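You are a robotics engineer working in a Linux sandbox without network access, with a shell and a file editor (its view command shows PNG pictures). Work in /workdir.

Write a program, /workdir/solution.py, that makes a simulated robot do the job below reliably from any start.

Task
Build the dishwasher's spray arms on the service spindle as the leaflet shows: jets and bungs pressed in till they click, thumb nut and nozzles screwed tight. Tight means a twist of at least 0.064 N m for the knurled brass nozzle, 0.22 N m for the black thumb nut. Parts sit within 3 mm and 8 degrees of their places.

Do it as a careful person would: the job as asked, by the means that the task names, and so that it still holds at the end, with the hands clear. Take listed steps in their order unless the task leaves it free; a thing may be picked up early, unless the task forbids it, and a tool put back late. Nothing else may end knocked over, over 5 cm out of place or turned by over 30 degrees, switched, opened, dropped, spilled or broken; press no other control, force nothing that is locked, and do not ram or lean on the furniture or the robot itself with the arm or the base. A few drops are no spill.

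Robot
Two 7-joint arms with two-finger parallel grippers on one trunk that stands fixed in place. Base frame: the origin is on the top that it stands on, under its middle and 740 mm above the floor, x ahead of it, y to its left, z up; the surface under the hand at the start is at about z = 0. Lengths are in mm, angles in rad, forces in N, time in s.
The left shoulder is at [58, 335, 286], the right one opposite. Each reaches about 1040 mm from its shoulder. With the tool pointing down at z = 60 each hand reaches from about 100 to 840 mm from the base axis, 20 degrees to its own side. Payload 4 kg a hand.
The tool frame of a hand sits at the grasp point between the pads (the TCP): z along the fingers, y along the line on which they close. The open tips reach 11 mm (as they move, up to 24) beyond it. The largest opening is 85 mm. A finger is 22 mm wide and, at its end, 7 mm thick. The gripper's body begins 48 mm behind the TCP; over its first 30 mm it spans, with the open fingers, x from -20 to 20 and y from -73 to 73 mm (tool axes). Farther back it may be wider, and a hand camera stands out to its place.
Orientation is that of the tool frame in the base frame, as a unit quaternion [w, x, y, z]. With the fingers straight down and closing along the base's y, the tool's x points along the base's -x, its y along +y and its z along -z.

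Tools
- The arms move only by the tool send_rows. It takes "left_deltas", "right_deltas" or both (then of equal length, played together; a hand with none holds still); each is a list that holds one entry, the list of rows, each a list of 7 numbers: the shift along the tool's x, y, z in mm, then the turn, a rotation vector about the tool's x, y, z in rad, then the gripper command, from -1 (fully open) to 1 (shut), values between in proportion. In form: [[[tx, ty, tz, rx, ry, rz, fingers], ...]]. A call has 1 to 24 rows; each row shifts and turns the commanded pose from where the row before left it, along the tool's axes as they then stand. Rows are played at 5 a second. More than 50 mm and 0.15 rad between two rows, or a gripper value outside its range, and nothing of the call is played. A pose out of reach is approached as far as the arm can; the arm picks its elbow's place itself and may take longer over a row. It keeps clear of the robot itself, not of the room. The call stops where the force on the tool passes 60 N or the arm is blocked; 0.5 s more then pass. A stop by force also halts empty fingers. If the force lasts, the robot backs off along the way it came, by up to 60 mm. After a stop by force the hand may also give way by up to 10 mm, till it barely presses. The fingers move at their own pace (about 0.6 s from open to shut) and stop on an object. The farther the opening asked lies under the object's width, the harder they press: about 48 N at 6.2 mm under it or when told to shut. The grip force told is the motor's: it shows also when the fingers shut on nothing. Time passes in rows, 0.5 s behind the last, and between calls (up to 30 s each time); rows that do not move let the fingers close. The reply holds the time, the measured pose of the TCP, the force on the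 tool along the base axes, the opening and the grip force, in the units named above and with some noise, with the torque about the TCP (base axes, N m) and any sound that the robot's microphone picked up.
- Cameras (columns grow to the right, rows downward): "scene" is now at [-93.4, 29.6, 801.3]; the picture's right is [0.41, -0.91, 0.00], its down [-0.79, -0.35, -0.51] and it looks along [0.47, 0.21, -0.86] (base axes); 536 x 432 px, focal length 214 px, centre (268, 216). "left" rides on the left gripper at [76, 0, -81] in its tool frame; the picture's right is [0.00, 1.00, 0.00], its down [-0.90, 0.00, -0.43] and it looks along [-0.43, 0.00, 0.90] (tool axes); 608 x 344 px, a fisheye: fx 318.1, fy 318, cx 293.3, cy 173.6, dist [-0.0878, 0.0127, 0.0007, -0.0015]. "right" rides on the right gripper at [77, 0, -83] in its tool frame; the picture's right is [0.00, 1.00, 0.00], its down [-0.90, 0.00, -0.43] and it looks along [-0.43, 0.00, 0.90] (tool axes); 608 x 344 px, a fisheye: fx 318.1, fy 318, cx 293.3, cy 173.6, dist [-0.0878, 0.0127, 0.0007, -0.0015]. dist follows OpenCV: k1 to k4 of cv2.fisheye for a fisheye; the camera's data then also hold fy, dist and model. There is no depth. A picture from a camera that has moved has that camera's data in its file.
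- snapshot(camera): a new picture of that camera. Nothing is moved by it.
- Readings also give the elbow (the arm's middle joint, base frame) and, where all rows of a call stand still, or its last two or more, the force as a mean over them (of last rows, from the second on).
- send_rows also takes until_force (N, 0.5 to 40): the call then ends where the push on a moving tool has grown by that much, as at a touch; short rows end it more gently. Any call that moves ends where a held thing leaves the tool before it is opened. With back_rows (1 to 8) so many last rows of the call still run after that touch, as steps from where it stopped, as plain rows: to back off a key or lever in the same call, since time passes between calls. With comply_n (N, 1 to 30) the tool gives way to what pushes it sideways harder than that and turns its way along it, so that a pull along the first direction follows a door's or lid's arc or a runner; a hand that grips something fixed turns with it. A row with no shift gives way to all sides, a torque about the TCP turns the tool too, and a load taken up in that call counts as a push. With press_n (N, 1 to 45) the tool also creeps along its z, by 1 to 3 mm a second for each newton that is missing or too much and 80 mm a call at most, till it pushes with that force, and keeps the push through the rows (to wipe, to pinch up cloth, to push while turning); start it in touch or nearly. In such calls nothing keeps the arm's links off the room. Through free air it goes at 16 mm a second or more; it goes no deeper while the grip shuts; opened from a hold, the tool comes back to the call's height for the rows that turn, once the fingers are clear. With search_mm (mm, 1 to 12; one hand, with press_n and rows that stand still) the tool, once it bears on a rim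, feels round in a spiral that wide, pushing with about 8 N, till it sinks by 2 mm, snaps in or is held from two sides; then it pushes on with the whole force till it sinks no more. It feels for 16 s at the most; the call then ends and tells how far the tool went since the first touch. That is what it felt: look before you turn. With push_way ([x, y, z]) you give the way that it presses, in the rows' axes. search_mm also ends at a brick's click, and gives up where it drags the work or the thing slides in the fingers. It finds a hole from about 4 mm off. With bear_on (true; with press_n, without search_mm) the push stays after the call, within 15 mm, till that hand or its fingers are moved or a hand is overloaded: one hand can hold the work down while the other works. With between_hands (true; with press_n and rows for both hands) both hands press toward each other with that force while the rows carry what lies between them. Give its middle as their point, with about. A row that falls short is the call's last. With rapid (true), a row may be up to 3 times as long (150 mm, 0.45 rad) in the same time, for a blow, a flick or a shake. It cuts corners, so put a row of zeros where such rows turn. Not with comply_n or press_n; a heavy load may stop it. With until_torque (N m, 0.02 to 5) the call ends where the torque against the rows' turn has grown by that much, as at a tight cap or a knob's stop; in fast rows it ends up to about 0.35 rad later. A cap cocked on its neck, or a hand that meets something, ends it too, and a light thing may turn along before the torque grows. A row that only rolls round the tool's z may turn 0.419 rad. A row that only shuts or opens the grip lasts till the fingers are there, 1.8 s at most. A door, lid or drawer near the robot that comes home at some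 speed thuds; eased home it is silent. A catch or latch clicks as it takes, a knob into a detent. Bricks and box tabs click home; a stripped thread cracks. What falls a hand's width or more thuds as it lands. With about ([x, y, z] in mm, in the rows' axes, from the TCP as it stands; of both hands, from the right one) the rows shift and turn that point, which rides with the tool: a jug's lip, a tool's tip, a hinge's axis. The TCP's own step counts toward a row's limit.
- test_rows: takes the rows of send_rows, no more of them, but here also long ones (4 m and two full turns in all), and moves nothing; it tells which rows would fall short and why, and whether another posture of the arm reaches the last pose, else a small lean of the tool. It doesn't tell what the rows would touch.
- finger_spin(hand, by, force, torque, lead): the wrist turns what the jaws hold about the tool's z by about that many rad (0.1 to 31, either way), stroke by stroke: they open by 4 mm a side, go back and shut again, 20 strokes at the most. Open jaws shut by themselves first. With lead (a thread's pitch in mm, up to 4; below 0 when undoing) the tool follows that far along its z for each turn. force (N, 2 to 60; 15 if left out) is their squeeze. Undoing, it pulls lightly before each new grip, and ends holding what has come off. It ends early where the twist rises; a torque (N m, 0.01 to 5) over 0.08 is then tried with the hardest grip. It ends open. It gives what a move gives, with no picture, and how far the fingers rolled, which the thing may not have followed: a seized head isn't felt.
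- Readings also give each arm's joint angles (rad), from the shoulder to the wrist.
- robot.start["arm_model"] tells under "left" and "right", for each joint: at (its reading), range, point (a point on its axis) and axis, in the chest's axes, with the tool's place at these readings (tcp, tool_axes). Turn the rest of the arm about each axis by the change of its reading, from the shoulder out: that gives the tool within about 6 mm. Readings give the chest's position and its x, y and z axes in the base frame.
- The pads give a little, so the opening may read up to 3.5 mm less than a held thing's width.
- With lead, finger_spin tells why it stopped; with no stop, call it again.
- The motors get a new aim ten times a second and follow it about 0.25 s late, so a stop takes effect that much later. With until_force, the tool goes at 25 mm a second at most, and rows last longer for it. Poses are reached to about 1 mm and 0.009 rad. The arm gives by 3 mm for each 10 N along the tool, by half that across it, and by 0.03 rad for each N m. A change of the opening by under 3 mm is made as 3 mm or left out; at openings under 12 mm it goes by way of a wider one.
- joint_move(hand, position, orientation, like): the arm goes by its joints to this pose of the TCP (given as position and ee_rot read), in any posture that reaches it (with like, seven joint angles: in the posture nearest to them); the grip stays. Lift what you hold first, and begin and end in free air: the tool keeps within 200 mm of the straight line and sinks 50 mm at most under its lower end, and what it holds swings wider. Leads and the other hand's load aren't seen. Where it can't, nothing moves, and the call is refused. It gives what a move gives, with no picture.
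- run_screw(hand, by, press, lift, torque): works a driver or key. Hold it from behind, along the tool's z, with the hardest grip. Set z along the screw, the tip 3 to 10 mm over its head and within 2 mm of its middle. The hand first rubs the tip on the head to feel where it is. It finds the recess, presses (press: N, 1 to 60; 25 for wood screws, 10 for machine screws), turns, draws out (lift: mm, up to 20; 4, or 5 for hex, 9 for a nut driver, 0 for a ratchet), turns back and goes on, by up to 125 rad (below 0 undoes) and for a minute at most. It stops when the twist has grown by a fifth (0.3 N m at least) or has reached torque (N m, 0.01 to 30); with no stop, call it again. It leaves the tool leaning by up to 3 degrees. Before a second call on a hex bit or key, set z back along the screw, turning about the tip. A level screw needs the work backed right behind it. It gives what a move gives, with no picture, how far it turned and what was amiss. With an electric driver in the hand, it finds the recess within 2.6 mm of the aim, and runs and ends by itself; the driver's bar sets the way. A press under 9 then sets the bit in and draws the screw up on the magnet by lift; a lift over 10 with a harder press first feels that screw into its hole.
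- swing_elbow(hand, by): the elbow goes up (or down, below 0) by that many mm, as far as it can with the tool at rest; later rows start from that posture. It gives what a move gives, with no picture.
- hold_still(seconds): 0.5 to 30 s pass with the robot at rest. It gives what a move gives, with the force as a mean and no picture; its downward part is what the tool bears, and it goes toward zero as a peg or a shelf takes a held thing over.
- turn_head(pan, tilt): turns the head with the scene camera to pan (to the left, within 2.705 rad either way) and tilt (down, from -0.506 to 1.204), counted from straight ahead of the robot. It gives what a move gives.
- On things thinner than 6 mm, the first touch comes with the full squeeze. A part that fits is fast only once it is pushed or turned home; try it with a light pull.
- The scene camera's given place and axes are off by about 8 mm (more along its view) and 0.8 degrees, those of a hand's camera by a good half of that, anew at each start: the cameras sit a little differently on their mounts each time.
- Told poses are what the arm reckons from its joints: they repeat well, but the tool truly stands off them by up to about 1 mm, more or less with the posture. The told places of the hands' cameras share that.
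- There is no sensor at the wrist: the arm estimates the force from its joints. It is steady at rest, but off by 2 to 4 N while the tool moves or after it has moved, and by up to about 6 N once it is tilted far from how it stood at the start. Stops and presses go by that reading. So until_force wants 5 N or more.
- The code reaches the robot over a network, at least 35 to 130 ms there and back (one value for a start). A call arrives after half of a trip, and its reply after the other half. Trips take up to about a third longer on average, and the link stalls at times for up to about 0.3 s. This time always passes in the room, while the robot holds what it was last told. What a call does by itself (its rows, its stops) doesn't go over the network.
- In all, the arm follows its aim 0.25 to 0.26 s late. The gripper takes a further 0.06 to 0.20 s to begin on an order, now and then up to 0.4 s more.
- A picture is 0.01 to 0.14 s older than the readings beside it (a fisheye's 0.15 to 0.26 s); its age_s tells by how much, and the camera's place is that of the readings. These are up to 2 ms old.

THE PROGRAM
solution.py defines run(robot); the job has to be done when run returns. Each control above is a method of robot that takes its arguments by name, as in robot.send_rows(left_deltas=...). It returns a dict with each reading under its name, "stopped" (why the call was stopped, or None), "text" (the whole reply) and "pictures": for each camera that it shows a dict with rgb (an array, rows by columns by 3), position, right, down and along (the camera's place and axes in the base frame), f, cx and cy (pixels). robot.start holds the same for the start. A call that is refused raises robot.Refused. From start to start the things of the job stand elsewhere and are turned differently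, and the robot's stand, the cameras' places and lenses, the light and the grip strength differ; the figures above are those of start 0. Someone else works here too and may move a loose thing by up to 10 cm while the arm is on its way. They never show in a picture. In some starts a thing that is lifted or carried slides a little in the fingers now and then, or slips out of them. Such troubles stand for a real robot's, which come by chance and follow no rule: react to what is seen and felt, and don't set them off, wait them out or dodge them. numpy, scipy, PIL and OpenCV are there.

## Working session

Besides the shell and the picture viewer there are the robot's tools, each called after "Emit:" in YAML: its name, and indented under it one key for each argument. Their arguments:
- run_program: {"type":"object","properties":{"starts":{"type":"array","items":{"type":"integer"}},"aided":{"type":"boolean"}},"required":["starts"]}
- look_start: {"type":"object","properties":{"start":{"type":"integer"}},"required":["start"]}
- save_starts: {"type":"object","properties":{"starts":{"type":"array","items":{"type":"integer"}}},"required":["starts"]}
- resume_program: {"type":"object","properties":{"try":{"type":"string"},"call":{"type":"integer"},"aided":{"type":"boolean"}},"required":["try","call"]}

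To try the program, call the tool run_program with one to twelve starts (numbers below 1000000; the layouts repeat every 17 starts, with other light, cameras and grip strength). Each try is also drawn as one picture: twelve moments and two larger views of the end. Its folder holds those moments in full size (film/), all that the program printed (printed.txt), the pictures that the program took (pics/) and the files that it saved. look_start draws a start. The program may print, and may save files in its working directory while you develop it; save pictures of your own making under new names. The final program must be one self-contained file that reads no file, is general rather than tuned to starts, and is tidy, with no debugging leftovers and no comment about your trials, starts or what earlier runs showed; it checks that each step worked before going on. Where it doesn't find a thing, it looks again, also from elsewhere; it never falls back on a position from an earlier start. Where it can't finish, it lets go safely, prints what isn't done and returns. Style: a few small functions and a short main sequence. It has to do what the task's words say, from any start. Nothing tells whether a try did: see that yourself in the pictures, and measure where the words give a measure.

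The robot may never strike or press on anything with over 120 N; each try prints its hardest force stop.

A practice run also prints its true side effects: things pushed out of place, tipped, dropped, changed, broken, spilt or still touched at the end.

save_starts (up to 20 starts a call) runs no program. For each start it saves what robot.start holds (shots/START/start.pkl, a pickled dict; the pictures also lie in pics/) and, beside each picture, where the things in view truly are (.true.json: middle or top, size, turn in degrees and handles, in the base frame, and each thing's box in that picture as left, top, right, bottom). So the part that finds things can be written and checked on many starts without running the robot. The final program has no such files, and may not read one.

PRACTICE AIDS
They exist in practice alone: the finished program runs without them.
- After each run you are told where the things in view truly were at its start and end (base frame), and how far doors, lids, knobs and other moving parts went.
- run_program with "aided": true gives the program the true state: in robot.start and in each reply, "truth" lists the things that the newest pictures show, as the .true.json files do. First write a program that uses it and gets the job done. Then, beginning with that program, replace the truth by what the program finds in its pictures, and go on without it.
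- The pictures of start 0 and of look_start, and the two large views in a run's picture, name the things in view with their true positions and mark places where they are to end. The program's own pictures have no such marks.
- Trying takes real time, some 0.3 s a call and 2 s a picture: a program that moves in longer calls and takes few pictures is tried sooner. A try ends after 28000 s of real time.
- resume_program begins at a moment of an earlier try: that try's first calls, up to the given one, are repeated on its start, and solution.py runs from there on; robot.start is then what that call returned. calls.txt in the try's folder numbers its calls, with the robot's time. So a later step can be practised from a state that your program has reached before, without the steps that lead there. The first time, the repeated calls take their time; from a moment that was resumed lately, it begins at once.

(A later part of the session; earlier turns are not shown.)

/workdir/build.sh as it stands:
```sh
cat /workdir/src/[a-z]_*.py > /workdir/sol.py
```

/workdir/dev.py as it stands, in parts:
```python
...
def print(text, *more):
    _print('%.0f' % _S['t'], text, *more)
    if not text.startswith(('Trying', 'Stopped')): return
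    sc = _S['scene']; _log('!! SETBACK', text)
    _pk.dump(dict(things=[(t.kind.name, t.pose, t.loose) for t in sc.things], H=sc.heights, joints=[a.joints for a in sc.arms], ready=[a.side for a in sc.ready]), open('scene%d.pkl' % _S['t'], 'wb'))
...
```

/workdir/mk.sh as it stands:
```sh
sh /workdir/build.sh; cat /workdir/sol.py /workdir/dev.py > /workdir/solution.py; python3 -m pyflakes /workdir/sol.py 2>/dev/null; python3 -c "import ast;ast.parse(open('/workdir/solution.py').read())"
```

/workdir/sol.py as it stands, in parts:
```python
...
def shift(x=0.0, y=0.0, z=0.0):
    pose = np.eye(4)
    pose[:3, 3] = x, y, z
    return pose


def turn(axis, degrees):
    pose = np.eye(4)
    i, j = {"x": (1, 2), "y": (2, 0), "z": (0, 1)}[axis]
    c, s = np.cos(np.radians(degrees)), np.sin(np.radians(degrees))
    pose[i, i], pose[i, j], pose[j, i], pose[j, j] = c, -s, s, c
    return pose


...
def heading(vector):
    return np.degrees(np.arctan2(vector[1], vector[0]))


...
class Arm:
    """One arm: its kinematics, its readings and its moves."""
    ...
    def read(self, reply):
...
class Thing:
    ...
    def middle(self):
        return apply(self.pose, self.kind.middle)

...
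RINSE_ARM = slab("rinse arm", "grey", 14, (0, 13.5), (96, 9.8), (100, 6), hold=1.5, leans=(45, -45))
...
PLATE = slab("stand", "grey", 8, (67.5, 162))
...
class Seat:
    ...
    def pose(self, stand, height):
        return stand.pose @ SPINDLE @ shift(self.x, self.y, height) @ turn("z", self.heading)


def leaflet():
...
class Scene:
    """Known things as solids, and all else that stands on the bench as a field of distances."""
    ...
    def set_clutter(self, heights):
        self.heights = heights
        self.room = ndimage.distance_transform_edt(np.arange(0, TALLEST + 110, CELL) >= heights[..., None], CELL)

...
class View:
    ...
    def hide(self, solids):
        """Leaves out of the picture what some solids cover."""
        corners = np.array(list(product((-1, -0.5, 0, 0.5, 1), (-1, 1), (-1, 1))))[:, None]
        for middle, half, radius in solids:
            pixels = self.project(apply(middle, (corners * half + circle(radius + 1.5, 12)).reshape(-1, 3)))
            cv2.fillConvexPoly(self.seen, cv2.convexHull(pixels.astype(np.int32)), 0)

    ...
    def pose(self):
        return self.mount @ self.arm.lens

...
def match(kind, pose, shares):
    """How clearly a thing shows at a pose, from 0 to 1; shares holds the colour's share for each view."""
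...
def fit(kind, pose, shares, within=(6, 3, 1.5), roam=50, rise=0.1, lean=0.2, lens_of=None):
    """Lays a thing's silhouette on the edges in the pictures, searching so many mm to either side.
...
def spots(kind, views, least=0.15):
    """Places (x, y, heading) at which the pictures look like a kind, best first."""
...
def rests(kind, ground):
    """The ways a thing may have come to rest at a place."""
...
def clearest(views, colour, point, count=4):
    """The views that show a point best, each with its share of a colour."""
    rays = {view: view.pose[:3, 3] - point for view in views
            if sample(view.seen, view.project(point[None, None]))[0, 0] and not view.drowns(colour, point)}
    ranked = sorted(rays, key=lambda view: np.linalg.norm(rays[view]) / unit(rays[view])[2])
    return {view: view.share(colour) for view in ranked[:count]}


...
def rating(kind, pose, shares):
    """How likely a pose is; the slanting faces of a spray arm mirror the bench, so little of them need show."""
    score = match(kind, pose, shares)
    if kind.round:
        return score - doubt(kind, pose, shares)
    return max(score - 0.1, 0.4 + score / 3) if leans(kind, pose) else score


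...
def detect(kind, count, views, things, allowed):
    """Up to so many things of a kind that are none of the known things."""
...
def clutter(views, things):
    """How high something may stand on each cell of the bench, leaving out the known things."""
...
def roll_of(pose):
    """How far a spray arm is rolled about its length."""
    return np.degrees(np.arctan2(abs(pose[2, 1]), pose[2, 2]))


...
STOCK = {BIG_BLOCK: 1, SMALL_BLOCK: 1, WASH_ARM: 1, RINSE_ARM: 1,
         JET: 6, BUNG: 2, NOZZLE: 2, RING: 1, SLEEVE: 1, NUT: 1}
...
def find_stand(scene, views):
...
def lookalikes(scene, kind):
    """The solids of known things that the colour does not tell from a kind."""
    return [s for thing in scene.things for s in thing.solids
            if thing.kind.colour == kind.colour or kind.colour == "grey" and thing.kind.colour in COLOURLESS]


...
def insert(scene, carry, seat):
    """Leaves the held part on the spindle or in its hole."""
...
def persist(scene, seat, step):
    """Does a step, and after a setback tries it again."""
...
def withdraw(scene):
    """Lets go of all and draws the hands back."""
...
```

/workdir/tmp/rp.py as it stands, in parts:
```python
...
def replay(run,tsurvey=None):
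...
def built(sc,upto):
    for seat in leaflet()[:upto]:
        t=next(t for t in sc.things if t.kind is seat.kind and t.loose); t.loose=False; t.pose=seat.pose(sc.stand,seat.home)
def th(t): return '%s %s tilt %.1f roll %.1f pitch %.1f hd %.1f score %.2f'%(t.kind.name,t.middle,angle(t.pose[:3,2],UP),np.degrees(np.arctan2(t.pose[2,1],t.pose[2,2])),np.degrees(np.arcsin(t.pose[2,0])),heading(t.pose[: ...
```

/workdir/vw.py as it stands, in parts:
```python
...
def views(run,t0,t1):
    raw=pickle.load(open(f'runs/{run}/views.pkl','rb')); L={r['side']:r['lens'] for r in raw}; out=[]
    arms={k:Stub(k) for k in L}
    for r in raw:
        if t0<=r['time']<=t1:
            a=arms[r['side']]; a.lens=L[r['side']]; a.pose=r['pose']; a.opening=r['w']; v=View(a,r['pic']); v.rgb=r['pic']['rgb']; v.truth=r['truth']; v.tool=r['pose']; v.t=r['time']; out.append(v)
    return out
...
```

```bash
cd /workdir && cat vw.py | head -40; ls runs/039_start123; grep -n "wash arm" runs/039_start123/log.txt | head -20; cat > tmp/v1x.py <<'E'
import sys,re; sys.path.insert(0,'/workdir')
from vw import *
for run in sys.argv[1:]:
    L=open(f'runs/{run}/log.txt').read(); t=float(re.search(r'([\d.]+) survey ->',L)[1]); V=views(run,0,t)
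    sc=Scene([]); find_stand(sc,V); sc.set_clutter(clutter(V,sc.things))
    for v in V: v.hide(sc.fixtures)
    for kind,count in list(STOCK.items())[:4]: sc.things+=detect(kind,count,V,sc.things,partial(in_work_area,sc,sc.stand.middle,np.inf))
    print(run,['%s %s roll %.1f pitch %.1f hd %.1f score %.2f'%(t.kind.name,t.middle.round(1),np.degrees(np.arctan2(t.pose[2,1],t.pose[2,2])),np.degrees(np.arcsin(t.pose[2,0])),heading(t.pose[:3,0]),t.score) for t in sc.things if 'arm' in t.kind.name])
E
python3 tmp/v1x.py 039_start123; sed -n 905,955p sol.py
```

```text
# vw.py run t0 t1 [kind]: views between two times
import sys; from off import *
def views(run,t0,t1):
    raw=pickle.load(open(f'runs/{run}/views.pkl','rb')); L={r['side']:r['lens'] for r in raw}; out=[]
    arms={k:Stub(k) for k in L}
    for r in raw:
        if t0<=r['time']<=t1:
            a=arms[r['side']]; a.lens=L[r['side']]; a.pose=r['pose']; a.opening=r['w']; v=View(a,r['pic']); v.rgb=r['pic']['rgb']; v.truth=r['truth']; v.tool=r['pose']; v.t=r['time']; out.append(v)
    return out
if __name__=='__main__':
    ims=[]; a=sys.argv[1:]
    for i in range(0,len(a),3): ims+=[v.rgb for v in views(a[i],float(a[i+1]),float(a[i+2]))]
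    sheet(ims,min(len(ims),3),1 if len(ims)<3 else .8)
calls.txt
film
film.png
log.txt
pics
printed.txt
scene523.pkl
scene579.pkl
solution.py
views.pkl
47:      wash arm [148.1 137.7   8. ] tilt 2 hd 6.4
134:  212.8 fit_part ('wash arm', 0, 0)
135:  212.8 plan_building -> wash arm [148.1 137.7   8. ] tilt 2 hd 6.4 by right tilt 2/0 grip 0.7 cost 0.9/1.0 spare 14/14 to [389.1  29.6  63.3] (0.4s)
140:  219.0 close_look -> wash arm [148.4 138.    7.9] tilt 2 hd 6.5 moved [ 0.3  0.3 -0. ]  (0.1s)
147:  226.4 insert ('wash arm', 0, 0, array([389.1,  29.6,  63.3]))
039_start123 ['wash arm [149.5 137.4  10.8] roll -0.1 pitch -0.1 hd 6.7 score 0.65', 'rinse arm [ 220.3 -162.5    7. ] roll -0.0 pitch -0.0 hd -82.5 score 0.89']
            pixels = view.project(middle + apply(turn("z", heading(ray)), arcs))
            light = np.log(sample(view.light, pixels) + 0.02).mean(1)
            depths.append(max((np.minimum(light[:-12], light[12:]) - light[6:-6]).max(), 0))
    return np.mean(depths or 0)


def doubt(kind, pose, views):
    """What speaks against a round part leaning, or standing on its head or on a narrow rim."""
    if pose[2, 2] < -0.8:
        return 0.2 - min(collar_line(apply(pose, kind.middle), views), 0.3) if kind is NUT else 0.1
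    if pose[2, 2] > 0.8:
        return 0
    return max(0.6 - kind.height / kind.width, 0) + 0.03 * (abs(pose[2, 2]) > 0.3)


def rating(kind, pose, shares):
    """How likely a pose is; the slanting faces of a spray arm mirror the bench, so little of them need show."""
    score = match(kind, pose, shares)
    if kind.round:
        return score - doubt(kind, pose, shares)
    return max(score - 0.1, 0.4 + score / 3) if leans(kind, pose) else score


def identify(kind, views, spot, things):
    """The best pose for a thing of a kind near a spot, and how clearly it shows there."""
    x, y, a = spot
    shares = clearest(views, kind.colour, np.array([x, y, 11.0]), 4 if kind.round else 8)
    if not shares:
        return None, 0
    within = (14, 8, 4, 2, 1.5) if not kind.round else (kind.width / 3, 4, 3, 1.5)
    fits = [(floor, fit(kind, pose, shares, within))
            for floor in {floor_at(things, point) for point in circle(12, 8) + [x, y, 0]}
            for pose in rests(kind, shift(x, y, floor) @ turn("z", a))]
    scores = [rating(kind, pose, shares) - 0.15 * (floor != floor_at(things, apply(pose, kind.middle)))
              for floor, pose in fits]
    pose, score = fits[np.argmax(scores)][1], max(scores)
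    if not kind.hold:
        return pose, score
    if len(kind.pieces) > 1 and abs(pose[2, 2]) < 0.3 < score:
        pose = fit(kind, right_way_round(kind, pose, views), shares, (3, 1.5))
    leaning = fit(kind, pose, shares, within, rise=4, lean=20)
    sunk = -apply(leaning, np.vstack(kind.pieces))[:, 2].min()
    if sunk > 1:
        leaning = fit(kind, shift(z=sunk) @ leaning, shares, (3, 1.5))
    better = rating(kind, leaning, shares)
    if angle(leaning[:3, 2], pose[:3, 2]) > (10 if kind.round else 1.5) and better > score + 0.12:
        pose, score = leaning, better
    if kind.round:
        return rolled_up(pose), score
    return pose if leans(kind, pose) else right_way_up(kind, pose, shares), score
```

```bash
cd /workdir && cat > tmp/v1y.py <<'E'
import sys,re; sys.path.insert(0,'/workdir')
from vw import *
for run in sys.argv[1:]:
  try:
    L=open(f'runs/{run}/log.txt').read(); t=float(re.search(r'([\d.]+) survey ->',L)[1]); V=views(run,0,t)
    sc=Scene([]); find_stand(sc,V); sc.set_clutter(clutter(V,sc.things))
    for v in V: v.hide(sc.fixtures)
    out=[]
    for kind,count in list(STOCK.items())[:4]:
        f=detect(kind,count,V,sc.things,partial(in_work_area,sc,sc.stand.middle,np.inf))
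        if kind.hold:
            for t in f:
                sh=clearest(V,'grey',t.middle,8); g=shift(*t.middle[:2])@turn('z',heading(t.pose[:3,0]))
                r=[rating(kind,fit(kind,p,sh,(14,8,4,2,1.5)),sh) for p in rests(kind,g)]
                out.append('%s %.2f roll %.0f flat %.2f edge %.2f aslant %.2f'%(kind.name,t.score,roll_of(t.pose),r[0],max(r[1:4]),max(r[4:])))
        sc.things+=f
    print(run,out,flush=True)
  except Exception as e: print(run,'ERR',repr(e)[:80])
E
ls -d runs/*/views.pkl | sed 's/runs.//;s/.views.pkl//' | tr '\n' ' '
```

```text
022_start17 022_start23 022_start26 022_start28 023_start17 023_start18 023_start20 023_start21 023_start23 023_start26 023_start28 023_start32 024_start17 024_start18 024_start20 024_start21 025_start17 025_start18 025_start20 025_start23 026_start36 026_start39 026_start41 026_start42 026_start43 026_start44 026_start45 026_start49 027_start36 027_start39 027_start42 027_start45 033_start46 033_start47 033_start48 033_start50 033_start51 033_start55 033_start57 033_start66 035_start18 035_start20 035_start21 035_start23 036_start50 037_start100 037_start101 037_start102 037_start103 037_start104 037_start105 037_start106 037_start107 037_start108 037_start109 037_start110 037_start111 038_start105 039_start112 039_start113 039_start114 039_start115 039_start116 039_start117 039_start118 039_start119 039_start120 039_start121 039_start122 039_start123 040_start112 041_start112 041_start113 041_start114 041_start115 042_start112 042_start113 042_start114 042_start119 043_start112 043_start113 043_start119 043_start120 044_start124 044_start125 044_start126 044_start127 044_start128 044_start129 044_start130 044_start131 044_start132 044_start133 044_start134 044_start135 045_start136 045_start137 045_start138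 045_start139 045_start140 045_start141 045_start142 045_start143 
```

```bash
cd /workdir && (timeout 570 python3 tmp/v1y.py $(ls runs | grep -E '^(045_|037_|026_)') > tmp/v1a.txt 2>&1 &  timeout 570 python3 tmp/v1y.py $(ls runs | grep -E '^(039_|033_|023_)') > tmp/v1b.txt 2>&1; wait); cat tmp/v1a.txt tmp/v1b.txt
```

```text
026_start36 ['wash arm 0.79 roll 0 flat 0.79 edge 0.18 aslant 0.58', 'rinse arm 0.82 roll 0 flat 0.82 edge 0.38 aslant 0.63']
026_start39 ['wash arm 0.94 roll 0 flat 0.94 edge 0.40 aslant 0.60', 'rinse arm 0.89 roll 0 flat 0.89 edge 0.44 aslant 0.66']
026_start41 ['wash arm 0.87 roll 0 flat 0.87 edge 0.20 aslant 0.58', 'rinse arm 0.83 roll 0 flat 0.83 edge 0.40 aslant 0.63']
026_start42 ['wash arm 0.80 roll 0 flat 0.80 edge 0.19 aslant 0.58', 'rinse arm 0.87 roll 0 flat 0.87 edge 0.38 aslant 0.69']
026_start43 ['wash arm 0.69 roll 0 flat 0.69 edge 0.26 aslant 0.57', 'rinse arm 0.87 roll 0 flat 0.87 edge 0.25 aslant 0.61']
026_start44 ['wash arm 0.83 roll 0 flat 0.83 edge 0.20 aslant 0.59', 'rinse arm 0.76 roll 0 flat 0.76 edge 0.36 aslant 0.61']
026_start45 ['wash arm 0.83 roll 0 flat 0.83 edge 0.23 aslant 0.57', 'rinse arm 0.84 roll 0 flat 0.84 edge 0.47 aslant 0.64']
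026_start49 ERR TypeError("'NoneType' object is not subscriptable")
037_start100 ['wash arm 0.71 roll 0 flat 0.71 edge 0.16 aslant 0.55', 'rinse arm 0.79 roll 0 flat 0.79 edge 0.41 aslant 0.64']
037_start101 ['wash arm 0.79 roll 0 flat 0.79 edge 0.26 aslant 0.57', 'rinse arm 0.84 roll 0 flat 0.84 edge 0.41 aslant 0.73']
037_start102 ['wash arm 0.85 roll 0 flat 0.85 edge 0.24 aslant 0.58', 'rinse arm 0.87 roll 0 flat 0.87 edge 0.36 aslant 0.66']
037_start103 ['wash arm 0.91 roll 0 flat 0.91 edge 0.25 aslant 0.59', 'rinse arm 0.88 roll 0 flat 0.87 edge 0.43 aslant 0.69']
037_start104 ['wash arm 0.80 roll 0 flat 0.80 edge 0.18 aslant 0.58', 'rinse arm 0.84 roll 0 flat 0.84 edge 0.33 aslant 0.64']
037_start105 ['wash arm 0.93 roll 0 flat 0.93 edge 0.30 aslant 0.60', 'rinse arm 0.84 roll 0 flat 0.84 edge 0.44 aslant 0.64']
037_start106 ['wash arm 0.68 roll 0 flat 0.68 edge 0.22 aslant 0.57', 'rinse arm 0.89 roll 0 flat 0.89 edge 0.48 aslant 0.66']
037_start107 ['wash arm 0.93 roll 0 flat 0.92 edge 0.38 aslant 0.59', 'rinse arm 0.87 roll 0 flat 0.87 edge 0.44 aslant 0.65']
037_start108 ['wash arm 0.73 roll 0 flat 0.73 edge 0.27 aslant 0.62', 'rinse arm 0.66 roll 0 flat 0.66 edge 0.40 aslant 0.62']
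037_start109 ['wash arm 0.83 roll 0 flat 0.83 edge 0.20 aslant 0.58', 'rinse arm 0.74 roll 0 flat 0.74 edge 0.38 aslant 0.58']
037_start110 ['wash arm 0.78 roll 0 flat 0.78 edge 0.18 aslant 0.56', 'rinse arm 0.83 roll 0 flat 0.83 edge 0.42 aslant 0.68']
037_start111 ['wash arm 0.65 roll 0 flat 0.65 edge 0.25 aslant 0.56', 'rinse arm 0.85 roll 0 flat 0.85 edge 0.34 aslant 0.62']
045_start136 ['wash arm 0.84 roll 0 flat 0.84 edge 0.21 aslant 0.57', 'rinse arm 0.84 roll 0 flat 0.84 edge 0.34 aslant 0.64']
045_start137 ['wash arm 0.90 roll 0 flat 0.90 edge 0.28 aslant 0.58', 'rinse arm 0.84 roll 0 flat 0.84 edge 0.41 aslant 0.67']
045_start138 ['wash arm 0.78 roll 0 flat 0.78 edge 0.20 aslant 0.57', 'rinse arm 0.85 roll 0 flat 0.85 edge 0.37 aslant 0.64']
045_start139 ['wash arm 0.80 roll 0 flat 0.80 edge 0.37 aslant 0.58', 'rinse arm 0.85 roll 0 flat 0.85 edge 0.42 aslant 0.64']
045_start140 ['wash arm 0.71 roll 0 flat 0.73 edge 0.23 aslant 0.56', 'rinse arm 0.80 roll 0 flat 0.80 edge 0.50 aslant 0.64']
045_start141 ['wash arm 0.87 roll 0 flat 0.87 edge 0.38 aslant 0.59', 'rinse arm 0.80 roll 0 flat 0.80 edge 0.43 aslant 0.64']
045_start142 ['wash arm 0.75 roll 0 flat 0.75 edge 0.29 aslant 0.61', 'rinse arm 0.84 roll 0 flat 0.84 edge 0.40 aslant 0.64']
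045_start143 ['wash arm 0.90 roll 0 flat 0.90 edge 0.19 aslant 0.58', 'rinse arm 0.88 roll 0 flat 0.88 edge 0.40 aslant 0.62']
023_start17 ERR FileNotFoundError(2, 'No such file or directory')
023_start18 ERR FileNotFoundError(2, 'No such file or directory')
023_start20 ERR FileNotFoundError(2, 'No such file or directory')
023_start21 ERR FileNotFoundError(2, 'No such file or directory')
023_start23 ERR FileNotFoundError(2, 'No such file or directory')
023_start26 ERR FileNotFoundError(2, 'No such file or directory')
023_start28 ERR FileNotFoundError(2, 'No such file or directory')
023_start32 ERR FileNotFoundError(2, 'No such file or directory')
033_start46 ['wash arm 0.77 roll 0 flat 0.77 edge 0.20 aslant 0.56', 'rinse arm 0.80 roll 0 flat 0.80 edge 0.46 aslant 0.60']
033_start47 ['wash arm 0.92 roll 0 flat 0.92 edge 0.39 aslant 0.58', 'rinse arm 0.88 roll 0 flat 0.88 edge 0.41 aslant 0.65']
033_start48 ['wash arm 0.70 roll 0 flat 0.70 edge 0.17 aslant 0.56', 'rinse arm 0.82 roll 0 flat 0.82 edge 0.34 aslant 0.62']
033_start50 ['wash arm 0.87 roll 0 flat 0.87 edge 0.28 aslant 0.58', 'rinse arm 0.74 roll 0 flat 0.76 edge 0.43 aslant 0.64']
033_start51 ['wash arm 0.84 roll 0 flat 0.84 edge 0.24 aslant 0.57', 'rinse arm 0.89 roll 0 flat 0.89 edge 0.31 aslant 0.70']
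033_start55 ['wash arm 0.69 roll 0 flat 0.69 edge 0.24 aslant 0.59', 'rinse arm 0.84 roll 0 flat 0.84 edge 0.46 aslant 0.64']
033_start57 ['wash arm 0.78 roll 0 flat 0.78 edge 0.33 aslant 0.63', 'rinse arm 0.82 roll 0 flat 0.82 edge 0.44 aslant 0.64']
033_start66 ['wash arm 0.77 roll 0 flat 0.77 edge 0.15 aslant 0.56', 'rinse arm 0.79 roll 0 flat 0.79 edge 0.34 aslant 0.62']
039_start112 ['wash arm 0.88 roll 0 flat 0.88 edge 0.21 aslant 0.60', 'rinse arm 0.88 roll 0 flat 0.88 edge 0.38 aslant 0.64']
039_start113 ['wash arm 0.86 roll 0 flat 0.86 edge 0.23 aslant 0.59', 'rinse arm 0.80 roll 0 flat 0.80 edge 0.46 aslant 0.63']
039_start114 ['wash arm 0.88 roll 0 flat 0.88 edge 0.15 aslant 0.58', 'rinse arm 0.84 roll 0 flat 0.84 edge 0.47 aslant 0.62']
039_start115 ['wash arm 0.77 roll 0 flat 0.77 edge 0.35 aslant 0.58', 'rinse arm 0.86 roll 0 flat 0.86 edge 0.42 aslant 0.65']
039_start116 ['wash arm 0.74 roll 0 flat 0.74 edge 0.14 aslant 0.55', 'rinse arm 0.84 roll 0 flat 0.84 edge 0.36 aslant 0.64']
039_start117 ['wash arm 0.63 roll 0 flat 0.63 edge 0.16 aslant 0.54', 'rinse arm 0.79 roll 0 flat 0.79 edge 0.41 aslant 0.64']
039_start118 ['wash arm 0.85 roll 0 flat 0.86 edge 0.27 aslant 0.58', 'rinse arm 0.86 roll 0 flat 0.86 edge 0.44 aslant 0.66']
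039_start119 ['wash arm 0.82 roll 0 flat 0.82 edge 0.27 aslant 0.58', 'rinse arm 0.91 roll 0 flat 0.91 edge 0.35 aslant 0.69']
039_start120 ['wash arm 0.87 roll 0 flat 0.87 edge 0.28 aslant 0.57', 'rinse arm 0.75 roll 0 flat 0.75 edge 0.39 aslant 0.64']
039_start121 ['wash arm 0.79 roll 0 flat 0.79 edge 0.18 aslant 0.58', 'rinse arm 0.84 roll 0 flat 0.84 edge 0.33 aslant 0.63']
039_start122 ['wash arm 0.88 roll 0 flat 0.88 edge 0.32 aslant 0.59', 'rinse arm 0.87 roll 0 flat 0.87 edge 0.47 aslant 0.64']
039_start123 ['wash arm 0.65 roll 0 flat 0.65 edge 0.26 aslant 0.55', 'rinse arm 0.89 roll 0 flat 0.88 edge 0.47 aslant 0.71']
```

```bash
cd /workdir && cat tmp/r4.py; timeout 500 python3 tmp/r4.py; cat runs/046_start145/printed.txt; sed -n 430,480p runs/046_start145/calls.txt
```

```text
from rp import *
sc,view,meta=replay('046_start145'); built(sc,11)
lost=next(t for t in sc.things if t.kind is RINSE_ARM); sc.things.remove(lost); seat=leaflet()[11]
for ks in (503,506),(509,512),(559,562),(584,587),(503,506,509,512),(1128,503,506):
    V=[view(k) for k in ks]
    for v in V: v.hide(sc.fixtures+lookalikes(sc,RINSE_ARM))
    sp=[s for s in spots(RINSE_ARM,V) if np.hypot(s[0]-423,s[1]-375)<100]
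    p,s=identify(RINSE_ARM,V,sp[0],sc.things); t=Thing(RINSE_ARM,p,score=s)
    sc.things.append(t); c=plan_moving(sc,t,seat); sc.things.pop()
    print(ks,th(t),c and (c.take.pose[:3,3],round(angle(c.take.pose[:3,2],-UP)),round(c.grip.width)))
(503, 506) rinse arm [421.14 377.38  14.52] tilt 45.0 roll 45.0 pitch -0.0 hd 13.3 score 0.54 (array([503.87, 396.89,  26.59]), 0, 29)
(509, 512) rinse arm [421.31 377.49  14.52] tilt 45.0 roll 45.0 pitch -0.0 hd 13.2 score 0.53 (array([504.06, 396.96,  26.54]), 0, 29)
(559, 562) rinse arm [421.16 377.37  14.51] tilt 45.0 roll 45.0 pitch -0.1 hd 13.2 score 0.54 (array([503.92, 396.81,  26.49]), 0, 29)
(584, 587) rinse arm [422.73 367.3   13.47] tilt 90.0 roll 90.0 pitch 2.0 hd 11.8 score 0.68 (array([441.42, 371.21,  39.85]), 2, 14)
(503, 506, 509, 512) rinse arm [421.26 377.45  14.54] tilt 45.0 roll 45.0 pitch -0.0 hd 13.2 score 0.53 (array([504.01, 396.92,  26.56]), 0, 29)
(1128, 503, 506) rinse arm [422.35 373.68  14.46] tilt 45.0 roll -45.0 pitch -0.1 hd 13.7 score 0.51 (array([354.35, 357.16,  26.62]), 0, 29)
Trying again, as the jet does not lie as it did.
Trying again, as the jet slipped.
Trying again, as the jet slipped.
Trying again, as the rinse arm slipped.
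Trying again, as the rinse arm does not lie as it did.
Trying again, as no hand gets at the rinse arm.
Trying again, as no hand gets at the rinse arm.
Trying again, as no hand gets at the rinse arm.
Trying again, as the rinse arm does not lie as it did.
Trying again, as no hand gets at the rinse arm.
Trying again, as no hand gets at the rinse arm.
Trying again, as the rinse arm does not lie as it did.
Trying again, as the rinse arm does not lie as it did.
Trying again, as no hand gets at the rinse arm.
Stopped, as the rinse arm does not lie as it did. Not done: rinse arm, thumb nut, nozzle, nozzle
430 799.5 s joint_move
431 800.7 s joint_move
432 801.5 s send_rows
433 802.5 s send_rows
434 806.4 s send_rows
435 807.8 s send_rows
436 808.9 s send_rows
437 810.1 s send_rows
438 811.3 s send_rows
439 814.8 s joint_move
440 816.5 s send_rows
441 816.8 s snapshot
442 817.9 s send_rows
443 819.6 s send_rows
444 820.6 s send_rows
445 821.4 s send_rows
446 822.3 s send_rows
447 823.3 s send_rows
448 824.9 s joint_move
449 827.0 s joint_move
450 828.1 s send_rows
451 829.5 s send_rows
452 832.5 s joint_move
453 833.8 s send_rows
454 834.2 s snapshot
455 839.8 s joint_move
456 840.5 s send_rows
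457 840.9 s snapshot
458 846.9 s joint_move
459 847.7 s send_rows
460 848.1 s snapshot
461 853.0 s joint_move
462 853.8 s send_rows
463 854.1 s snapshot
464 860.9 s joint_move
465 861.6 s send_rows
466 862.0 s snapshot
467 870.4 s joint_move
468 871.2 s send_rows
469 871.6 s snapshot
470 882.1 s joint_move
471 883.4 s send_rows
472 883.8 s snapshot
473 885.0 s send_rows
474 886.3 s send_rows
475 887.8 s joint_move
476 889.0 s send_rows
477 889.3 s snapshot
478 895.8 s joint_move
479 896.6 s send_rows
480 897.0 s snapshot
```

```bash
cd /workdir && cat > tmp/r5.py <<'E'
from rp import *
import base64, zlib, pickle
sc,view,meta=replay('046_start145'); built(sc,11)
lost=next(t for t in sc.things if t.kind is RINSE_ARM); 
lens={v.arm.side:v.arm.lens for v in (view(k) for k in list(meta)[:30])}
data=dict(things=[(t.kind.name,t.pose.tolist(),t.loose) for t in sc.things],heights=sc.heights.astype(int).tolist(),lens={k:v.tolist() for k,v in lens.items()},ready=[a.side for a in sc.ready])
open('tmp/s145.b64','w').write(base64.b64encode(zlib.compress(pickle.dumps(data))).decode())
for t in sc.things: print(th(t),t.loose)
print(data['lens'],data['ready'])
sc.things.remove(lost)
for ks in (503,506),(509,512),(559,562),(584,587),(503,506,509,512),(1128,503,506):
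    V=[view(k) for k in ks]
    for v in V: v.hide(sc.fixtures+lookalikes(sc,RINSE_ARM))
    x,y,a=[s for s in spots(RINSE_ARM,V) if np.hypot(s[0]-423,s[1]-375)<100][0]
    sh=clearest(V,'grey',np.array([x,y,11.]),8)
    print(ks,[round(match(RINSE_ARM,fit(RINSE_ARM,p,sh,(14,8,4,2,1.5)),sh),2) for p in rests(RINSE_ARM,shift(x,y)@turn('z',a))])
E
cd /workdir && timeout 500 python3 tmp/r5.py; wc -c tmp/s145.b64; cat dev.py | head -90
```

```text
stand [406.61 570.36   4.  ] tilt 0.0 roll -0.0 pitch -0.0 hd 0.1 score 1.00 False
big block [338.25 825.77   7.07] tilt 0.2 roll -0.1 pitch 0.1 hd 0.0 score 0.90 False
small block [454.6  345.79   7.1 ] tilt 0.1 roll 0.1 pitch 0.0 hd 0.1 score 0.85 False
wash arm [389.11 570.35  48.  ] tilt 0.0 roll 0.0 pitch -0.0 hd 90.1 score 0.70 False
rinse arm [400.88 188.09   6.71] tilt 0.0 roll -0.0 pitch -0.0 hd 9.1 score 0.83 True
jet [389.06 615.35  62.7 ] tilt 0.0 roll -0.0 pitch -0.0 hd 0.1 score 0.94 False
jet [389.16 525.35  62.7 ] tilt 0.0 roll -0.0 pitch -0.0 hd 0.1 score 0.91 False
jet [389.02 650.35  62.7 ] tilt 0.0 roll -0.0 pitch -0.0 hd 0.1 score 0.89 False
jet [389.19 490.35  62.7 ] tilt 0.0 roll -0.0 pitch -0.0 hd 0.1 score 0.86 False
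jet [388.99 683.35  62.7 ] tilt 0.0 roll -0.0 pitch -0.0 hd 0.1 score 0.81 False
jet [389.23 457.35  62.7 ] tilt 0.0 roll -0.0 pitch -0.0 hd 0.1 score 0.77 False
bung [388.95 716.35  61.  ] tilt 0.0 roll -0.0 pitch -0.0 hd 0.1 score 0.91 False
bung [389.26 424.35  61.  ] tilt 0.0 roll -0.0 pitch -0.0 hd 0.1 score 0.85 False
nozzle [429.22 498.28  17.43] tilt 90.0 roll -0.0 pitch 90.0 hd 71.2 score 0.84 True
nozzle [201.44 453.09   9.36] tilt 90.0 roll -180.0 pitch 90.0 hd 147.4 score 0.83 True
bearing ring [389.11 570.35  32.5 ] tilt 0.0 roll -0.0 pitch -0.0 hd 0.1 score 0.94 False
spacer sleeve [389.11 570.35  74.  ] tilt 0.0 roll -0.0 pitch -0.0 hd 0.1 score 0.93 False
thumb nut [269.02 496.52   8.92] tilt 0.0 roll -0.0 pitch 0.0 hd 0.0 score 0.83 True
{'left': [[0.9999916023228075, 0.003634363677206425, -0.00189385440994977, 1.590937194897026], [-0.0036271224953131763, 0.9999861523163689, 0.0038130247714722263, -0.39340115931678965], [0.0019076861031827846, -0.003806123508987892, 0.9999909370377141, -2.57382808806315], [0.0, 0.0, 0.0, 1.0]]} ['left']
(503, 506) [np.float64(0.35), np.float64(0.33), np.float64(0.36), np.float64(0.36), np.float64(0.41), np.float64(0.32)]
(509, 512) [np.float64(0.32), np.float64(0.32), np.float64(0.35), np.float64(0.33), np.float64(0.38), np.float64(0.36)]
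(559, 562) [np.float64(0.36), np.float64(0.35), np.float64(0.37), np.float64(0.36), np.float64(0.41), np.float64(0.33)]
(584, 587) [np.float64(0.3), np.float64(0.68), np.float64(0.64), np.float64(0.55), np.float64(0.29), np.float64(0.44)]
(503, 506, 509, 512) [np.float64(0.33), np.float64(0.33), np.float64(0.35), np.float64(0.34), np.float64(0.4), np.float64(0.35)]
(1128, 503, 506) [np.float64(0.22), np.float64(0.11), np.float64(0.25), np.float64(0.26), np.float64(0.17), np.float64(0.33)]
6876 tmp/s145.b64


# ======== development tail (logging only) ========
import pickle as _pk, traceback as _tb
np.set_printoptions(precision=1, suppress=True, linewidth=170)
_L = open('log.txt', 'w', buffering=1); _S = dict(t=0, n=0, views=[], truth=None)
import builtins as _b
def _log(*a): _b.print('%7.1f' % _S['t'], *a, file=_L)
_print = _b.print
def print(text, *more):
    _print('%.0f' % _S['t'], text, *more)
    if not text.startswith(('Trying', 'Stopped')): return
    sc = _S['scene']; _log('!! SETBACK', text)
    _pk.dump(dict(things=[(t.kind.name, t.pose, t.loose) for t in sc.things], H=sc.heights, joints=[a.joints for a in sc.arms], ready=[a.side for a in sc.ready]), open('scene%d.pkl' % _S['t'], 'wb'))
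class _Proxy:
    def __init__(s, r): s._r = r; s.start = r.start; s.Refused = r.Refused
    def __getattr__(s, name):
        def call(**k):
            _S['n'] += 1
            try: o = getattr(s._r, name)(**k)
            except s.Refused as e: _log('   #%d' % _S['n'], name, 'REFUSED', e); raise
            _S['t'] = o.get('time', _S['t'])
            if name == 'snapshot': _S['truth'] = o.get('truth'); _S['pic'] = o['pictures'][k['camera']]; return o
            side = k.get('hand') or ('left' if 'left_deltas' in k else 'right')
            ex = ' | '.join(l for l in o['text'].split('\n') if not l.startswith(('left_', 'right_', 'chest', 'head', 'time')) and 'joints allow' not in l)
            ex = ex.replace("the force on the tool changed by as much as was asked; the commanded pose now lies on the row's line, as far along as the tool got", 'FORCE')
            opts = {a: (np.round(b, 2).tolist() if not isinstance(b, str) else b) for a, b in k.items() if a not in ('hand', 'left_deltas', 'right_deltas', 'position', 'orientation', 'like', 'push_way')}
            _log('   #%d' % _S['n'], name[:5], side[0], opts or '', np.array(o[side + '_position']), 'F', np.array(o[side + '_force']), 'w', o[side + '_opening'], 'g%.0f' % o[side + '_grasp_force'], ex[:330])
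            return o
        return call
def _true(kind, near):
    c = [t for t in _S['truth'] or [] if kind.name in t['name'] and 'leaf' not in t['name']]
    if not c: return ''
    t = min(c, key=lambda t: np.linalg.norm(np.array(t['centre']) - near))
    return 'TRUE err %s tilt %d yaw %d' % (near - t['centre'], t['tilt'], t['yaw'])
def _th(t): return '%s %s tilt %.0f hd %.1f' % (t.kind.name, t.middle, angle(t.pose[:3, 2], UP), heading(-t.pose[:3, 2] if t.kind.round else t.pose[:3, 0]))
def _wrap(name, before=None, after=None):
    f = globals()[name]
    def g(*a, **k):
        if before: _log(name, before(*a, **k))
        t = time.process_time(); r = f(*a, **k)
        if after: _log(name, '->', after(r, *a, **k), '(%.1fs)' % (time.process_time() - t))
        return r
    globals()[name] = g
def _carry(c, *a): return c and '%s by %s tilt %.0f/%.0f grip %.1f cost %.1f/%.1f spare %.0f/%.0f to %s' % (_th(c.thing), c.take.arm.side, angle(c.take.pose[:3, 2], -UP), angle(c.leave.pose[:3, 2], -UP), c.grip.cost, c.take.cost, c.leave.cost, c.take.opening - c.grip.width, c.leave.opening - c.grip.width, c.leave.pose[:3, 3])
def _keep(v, arm):
    _S['views'].append(dict(side=arm.side, pic=dict(_S['pic']), pose=arm.pose, w=arm.opening, truth=_S['truth'], lens=arm.lens, time=_S['t'], n=_S['n'])); return 'view %d' % (len(_S['views']) - 1)
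_wrap('look', after=_keep)
_wrap('plan_building', after=_carry); _wrap('plan_moving', after=_carry)
_wrap('survey', after=lambda r, sc: '\n' + '\n'.join('      ' + _th(t) for t in sc.things) + '\n' + str([(a.side, a.lens[:3, 3]) for a in sc.ready]))
_wrap('seek', lambda sc, l: (l.kind.name, l.middle), lambda r, sc, l: _th(sc.things[-1]) + ' score %.2f ' % sc.things[-1].score + _true(l.kind, sc.things[-1].middle))
_wrap('close_look', after=lambda r, sc, arm, t: '%s moved %s %s' % (_th(t), t.middle - apply(inv(r), t.middle), _true(t.kind, t.middle)))
_wrap('insert', lambda sc, c, s: (s.kind.name, s.x, s.y, c.leave.pose[:3, 3]))
_wrap('hand_over', lambda sc, c: c.leave.pose[:3, 3])
for _n in ('press_home', 'screw_tight', 'fit_part', 'clear_seat'): _wrap(_n, lambda sc, s: (s.kind.name, s.x, s.y))
_wrap('put_down', lambda sc, l: l.pose[:3, 3]); _wrap('wiggle', lambda *a: ''); _wrap('take', lambda sc, c: c.take.pose[:3, 3])
_wrap('survey', lambda sc: _S.update(scene=sc))
_run = run
def run(robot):
    try: _run(_Proxy(robot))
    except Exception: _log(_tb.format_exc()); raise
    finally: _pk.dump(_S['views'], open('views.pkl', 'wb')); print('time %.0f, cpu %.0f' % (_S['t'], time.process_time()))
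```

```bash
cd /workdir && grep -n "0.4 + score / 3" src/*.py && sed -i 's|0.4 + score / 3|0.42 + score / 4|' src/*.py && sh mk.sh && cat > tmp/tail5.py <<E

# ======== practice harness ========
def _part(robot):
    import base64, zlib
    d = _pk.loads(zlib.decompress(base64.b64decode('$(cat tmp/s145.b64)')))
    scene = _S['scene'] = Scene([Arm(robot, "left"), Arm(robot, "right")])
    kinds = {k.name: k for k in [PLATE, *STOCK]}
    scene.things = [Thing(kinds[n], np.array(p), l) for n, p, l in d['things']]
    scene.stand = scene.things[0]; scene.ready = [scene.arms[0]]; scene.arms[0].lens = np.array(d['lens']['left'])
    scene.set_clutter(np.array(d['heights'], float))
    for t in scene.things:
        if t.kind is RINSE_ARM: t.gone, t.pose = True, shift(0, 150, 100) @ t.pose
    try:
        for seat in leaflet()[11:]: persist(scene, seat, fit_part)
    except Setback as e: print('Stopped %s' % e)
    withdraw(scene)
_run = _part
E
cat tmp/tail5.py >> solution.py; python3 -m pyflakes sol.py; awk 'length>120' sol.py; python3 -c "import ast;ast.parse(open('/workdir/solution.py').read())"
```

```text
src/e_find.py:149:    return max(score - 0.1, 0.4 + score / 3) if leans(kind, pose) else score
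python3.13: No module named pyflakes
```

Emit:
resume_program:
  try: "046_start145"
  call: 453
  aided: true

```text
start 145: the program ran to its end; ended at 2037 s after 393 calls; force stops 0; side effects: none; picture: runs/047_start145/film.png
truly, at the start (base frame, mm): bearing ring middle [297.0, 358.0, 5.0], turned -149.0 degrees; grey wash arm middle [161.0, 671.0, 11.0], turned -144.0 degrees; spacer sleeve middle [526.0, 332.0, 15.0], turned -143.0 degrees; steel rinse arm middle [400.0, 188.0, 7.0], turned 9.0 degrees; blue jet middle [505.0, 729.0, 8.0], turned -96.0 degrees; blue jet middle [194.0, 901.0, 8.0], turned 72.0 degrees; blue jet middle [385.0, 622.0, 16.0], turned 31.0 degrees; blue jet middle [514.0, 641.0, 8.0], turned -65.0 degrees; blue jet middle [578.0, 914.0, 8.0], turned 128.0 degrees; blue jet middle [429.0, 559.0, 16.0], turned 23.0 degrees; red bung middle [507.0, 574.0, 11.0], turned -150.0 degrees; red bung middle [507.0, 845.0, 11.0], turned 97.0 degrees; knurled brass nozzle middle [202.0, 452.0, 10.0], turned 146.0 degrees; knurled brass nozzle middle [430.0, 498.0, 18.0], turned -109.0 degrees; black thumb nut middle [269.0, 496.0, 9.0], turned -50.0 degrees; short divider middle [335.0, 30.0, 36.0], turned 0.0 degrees
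truly, at the end (base frame, mm): grey wash arm middle [390.0, 570.0, 48.0], turned 90.0 degrees; spacer sleeve middle [390.0, 570.0, 74.0], turned -64.0 degrees; steel rinse arm middle [390.0, 570.0, 96.0], turned 180.0 degrees; blue jet middle [390.0, 490.0, 63.0], turned -47.0 degrees; blue jet middle [390.0, 525.0, 63.0], turned -41.0 degrees; blue jet middle [390.0, 457.0, 63.0], turned -175.0 degrees; blue jet middle [390.0, 615.0, 63.0], turned 170.0 degrees; red bung middle [391.0, 716.0, 61.0], turned 139.0 degrees; red bung middle [389.0, 424.0, 61.0], turned -26.0 degrees; knurled brass nozzle middle [473.0, 570.0, 109.0], turned 93.0 degrees; knurled brass nozzle middle [307.0, 570.0, 109.0], turned 100.0 degrees; black thumb nut middle [390.0, 570.0, 112.0], turned 164.0 degrees; orange beaker middle [262.0, -513.0, 40.0], turned 0.0 degrees; orange beaker middle [350.0, -513.0, 40.0], turned 0.0 degrees; orange beaker middle [438.0, -513.0, 40.0], turned 0.0 degrees; orange beaker middle [262.0, -425.0, 40.0], turned 0.0 degrees
873 Trying again, as no hand gets at the rinse arm.
914 Trying again, as the rinse arm does not lie as it did.
1144 Trying again, as the rinse arm slipped.
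1145 Trying again, as the rinse arm slipped.
1303 Trying again, as the thumb nut does not go down.
1589 Trying again, as the nozzle does not lie as it did.
1852 Trying again, as the nozzle does not lie as it did.
2037 time 2037, cpu 58
```

```bash
cd /workdir && wc -l solution.py sol.py tmp/solution_046.py && ls runs/047_start145 && cat runs/047_start145/printed.txt && grep -v '^ *[0-9.]*    #' runs/047_start145/log.txt | grep -v 'look -> view' | cut -c1-220 | head -90
```

```text
  1888 solution.py
  1809 sol.py
  1775 tmp/solution_046.py
  5472 total
calls.txt
film
film.png
log.txt
pics
printed.txt
scene1143.pkl
scene1144.pkl
scene1303.pkl
scene1588.pkl
scene1852.pkl
scene873.pkl
scene913.pkl
solution.py
views.pkl
873 Trying again, as no hand gets at the rinse arm.
914 Trying again, as the rinse arm does not lie as it did.
1144 Trying again, as the rinse arm slipped.
1145 Trying again, as the rinse arm slipped.
1303 Trying again, as the thumb nut does not go down.
1589 Trying again, as the nozzle does not lie as it did.
1852 Trying again, as the nozzle does not lie as it did.
2037 time 2037, cpu 58
    0.0 seek ('rinse arm', array([400.9, 338.1, 106.7]))
  873.3 seek -> rinse arm [337.5 549.2  21.5] tilt 90 hd -90.0 score 0.98 TRUE err [-85.5 174.2   6.5] tilt 47 yaw 13 (4.2s)
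  873.3 fit_part ('rinse arm', 0, 0)
  873.3 plan_building -> None (0.0s)
  873.3 plan_moving -> None (0.1s)
  873.3 plan_moving -> None (0.1s)
  873.3 plan_moving -> None (0.1s)
  873.3 plan_moving -> None (0.1s)
  873.3 !! SETBACK Trying again, as no hand gets at the rinse arm.
  873.3 seek ('rinse arm', array([337.5, 549.2,  21.5]))
  903.5 seek -> rinse arm [337.5 553.6  21.5] tilt 90 hd -90.9 score 0.98 TRUE err [-85.5 178.6   6.5] tilt 47 yaw 13 (2.7s)
  903.5 fit_part ('rinse arm', 0, 0)
  903.5 plan_building -> None (0.0s)
  903.5 plan_moving -> rinse arm [337.5 553.6  21.5] tilt 90 hd -90.9 by left tilt 2/45 grip 2.3 cost 3.8/5.4 spare 7/14 to [190.7 790.1  32.7] (2.3s)
  903.5 take [336.4 484.6  49.6]
  913.9 !! SETBACK Trying again, as the rinse arm does not lie as it did.
  916.6 seek ('rinse arm', array([337.5, 553.6,  21.5]))
 1124.7 seek -> rinse arm [421.1 377.1  14.5] tilt 45 hd 13.4 score 0.52 TRUE err [-1.9  2.1 -0.5] tilt 47 yaw 13 (16.6s)
 1124.7 fit_part ('rinse arm', 0, 0)
 1124.7 plan_building -> None (0.0s)
 1124.7 plan_moving -> rinse arm [421.1 377.1  14.5] tilt 45 hd 13.4 by left tilt 0/0 grip 2.8 cost 3.7/5.9 spare 14/14 to [565.  270.4  26.6] (2.1s)
 1124.7 take [503.8 396.7  26.5]
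 1143.6 !! SETBACK Trying again, as the rinse arm slipped.
 1144.8 !! SETBACK Trying again, as the rinse arm slipped.
 1147.5 put_down [503.8 396.7  26.5]
 1159.3 seek ('rinse arm', array([421.1, 377.1,  14.5]))
 1181.5 seek -> rinse arm [421.8 377.8  13.5] tilt 90 hd 13.3 score 0.83 TRUE err [-1.2 -0.2  0.5] tilt 90 yaw 13 (1.4s)
 1181.5 fit_part ('rinse arm', 0, 0)
 1181.5 plan_building -> None (0.0s)
 1181.5 plan_moving -> rinse arm [421.8 377.8  13.5] tilt 90 hd 13.3 by left tilt 0/45 grip 1.3 cost 1.6/7.3 spare 14/14 to [440.  288.5  32.7] (2.1s)
 1181.5 take [460.7 387.   39.2]
 1189.3 close_look -> rinse arm [421.6 377.5  13.5] tilt 90 hd 13.1 moved [-0.2 -0.3 -0. ] TRUE err [-1.4 -0.5  0.5] tilt 90 yaw 13 (0.0s)
 1197.1 put_down [440.  288.5  32.7]
 1213.9 seek ('rinse arm', array([480. , 270.4,  14.5]))
 1227.2 seek -> rinse arm [479.  276.5   6.9] tilt 0 hd 3.0 score 0.83 TRUE err [ 0.   0.5 -0.1] tilt 0 yaw -177 (1.4s)
 1227.2 plan_building -> rinse arm [479.  276.5   6.9] tilt 0 hd 3.0 by left tilt 0/0 grip 0.4 cost 1.7/1.3 spare 14/14 to [364.1 570.3 114.2] (0.2s)
 1227.2 take [454.1 275.2  25.1]
 1235.7 close_look -> rinse arm [479.  276.4   6.8] tilt 0 hd 3.0 moved [-0.  -0.1 -0.1] TRUE err [ 0.   0.4 -0.2] tilt 0 yaw -177 (0.0s)
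 1242.8 insert ('rinse arm', 0, 0, array([364.1, 570.3, 114.2]))
 1258.7 fit_part ('thumb nut', 0, 0)
 1258.7 plan_building -> thumb nut [269.  496.5   8.9] tilt 0 hd 0.0 by left tilt 18/18 grip 0.4 cost 0.9/0.5 spare 14/14 to [392.3 568.5 141.4] (1.5s)
 1258.7 take [268.4 500.1  29.3]
 1266.4 close_look -> thumb nut [268.8 497.8   8.9] tilt 0 hd -56.5 moved [-0.3  1.2 -0. ] TRUE err [-0.2  1.8 -0.1] tilt 0 yaw -50 (0.1s)
 1273.1 insert ('thumb nut', 0, 0, array([392.3, 568.5, 141.4]))
 1303.1 !! SETBACK Trying again, as the thumb nut does not go down.
 1304.8 put_down [268.4 500.1  29.3]
 1319.8 seek ('thumb nut', array([269. , 496.5,   8.9]))
 1327.5 seek -> thumb nut [269.2 495.2   8.9] tilt 0 hd 39.1 score 0.73 TRUE err [-0.8  1.2 -0.1] tilt 0 yaw -50 (1.1s)
 1327.5 fit_part ('thumb nut', 0, 0)
 1327.5 plan_building -> thumb nut [269.2 495.2   8.9] tilt 0 hd 39.1 by left tilt 18/18 grip 0.4 cost 0.9/0.5 spare 14/14 to [391.5 567.5 141.4] (1.5s)
 1327.5 take [268.6 498.9  29.3]
 1336.3 close_look -> thumb nut [269.4 496.3   8.9] tilt 0 hd -54.3 moved [ 0.3  1.1 -0. ] TRUE err [-0.6  2.3 -0.1] tilt 0 yaw -50 (0.0s)
 1343.0 insert ('thumb nut', 0, 0, array([391.5, 567.5, 141.4]))
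 1364.5 screw_tight ('thumb nut', 0, 0)
 1578.4 fit_part ('nozzle', 83, 0)
 1578.4 plan_building -> None (0.5s)
 1578.4 plan_moving -> nozzle [429.2 498.3  17.4] tilt 90 hd 71.2 by left tilt 19/19 grip 2.7 cost 4.2/4.0 spare 7/14 to [492.3 242.2  30.7] (5.5s)
 1578.4 take [438.7 490.3  38.7]
 1588.6 !! SETBACK Trying again, as the nozzle does not lie as it did.
 1591.4 seek ('nozzle', array([429.2, 498.3,  17.4]))
 1647.3 seek -> nozzle [331.7 273.3   9.3] tilt 90 hd 31.1 score 0.84 TRUE err [ 1.7  1.3 -0.7] tilt 90 yaw 120 (2.3s)
 1647.3 fit_part ('nozzle', 83, 0)
 1647.3 plan_building -> None (0.5s)
 1647.3 plan_moving -> nozzle [201.4 453.1   9.4] tilt 90 hd -32.6 by left tilt 40/40 grip 0.8 cost 1.6/2.5 spare 14/14 to [233.2 724.3  26.8] (2.1s)
 1647.3 take [208.  448.9  26.8]
 1654.9 close_look -> nozzle [201.2 452.    9.4] tilt 90 hd -34.1 moved [-0.3 -1.1  0. ] TRUE err [-0.8 -0.  -0.6] tilt 90 yaw 146 (0.2s)
 1661.7 put_down [233.2 724.3  26.8]
 1675.2 plan_building -> nozzle [240.  720.4   9.4] tilt 90 hd 150.0 by left tilt 21/69 grip 0.0 cost 0.5/0.6 spare 14/14 to [465.8 587.7 126.4] (0.5s)
 1675.2 take [252.9 712.9  27.7]
 1684.7 close_look -> nozzle [240.3 721.5   9.4] tilt 90 hd 150.6 moved [0.3 1.1 0. ] TRUE err [-0.7 -0.5 -0.6] tilt 90 yaw 60 (0.2s)
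 1691.5 insert ('nozzle', 83, 0, array([465.8, 587.7, 126.4]))
 1725.8 screw_tight ('nozzle', 83, 0)
 1844.9 fit_part ('nozzle', -83, 0)
 1844.9 plan_building -> None (0.6s)
 1844.9 plan_moving -> nozzle [331.7 273.3   9.3] tilt 90 hd 31.1 by left tilt 20/20 grip 0.4 cost 0.7/1.8 spare 14/14 to [480.  243.   27.7] (2.0s)
 1844.9 take [334.  274.7  27.6]
 1852.1 !! SETBACK Trying again, as the nozzle does not lie as it did.
 1855.4 seek ('nozzle', array([331.7, 273.3,   9.3]))
 1871.8 seek -> nozzle [330.  273.4   9.4] tilt 90 hd -149.2 score 0.81 TRUE err [ 0.   1.4 -0.6] tilt 90 yaw 120 (1.2s)
 1871.8 fit_part ('nozzle', -83, 0)
 1871.8 plan_building -> nozzle [330.  273.4   9.4] tilt 90 hd -149.2 by left tilt 21/69 grip 0.0 cost 0.5/0.8 spare 14/14 to [299.8 587.5 126.4] (0.6s)
 1871.8 take [342.8 281.   27.7]
 1879.2 close_look -> nozzle [330.2 272.    9.4] tilt 90 hd -149.6 moved [ 0.2 -1.4 -0. ] TRUE err [ 0.2  0.  -0.6] tilt 90 yaw 120 (0.0s)
 1885.5 insert ('nozzle', -83, 0, array([299.8, 587.5, 126.4]))
 1913.3 screw_tight ('nozzle', -83, 0)
```

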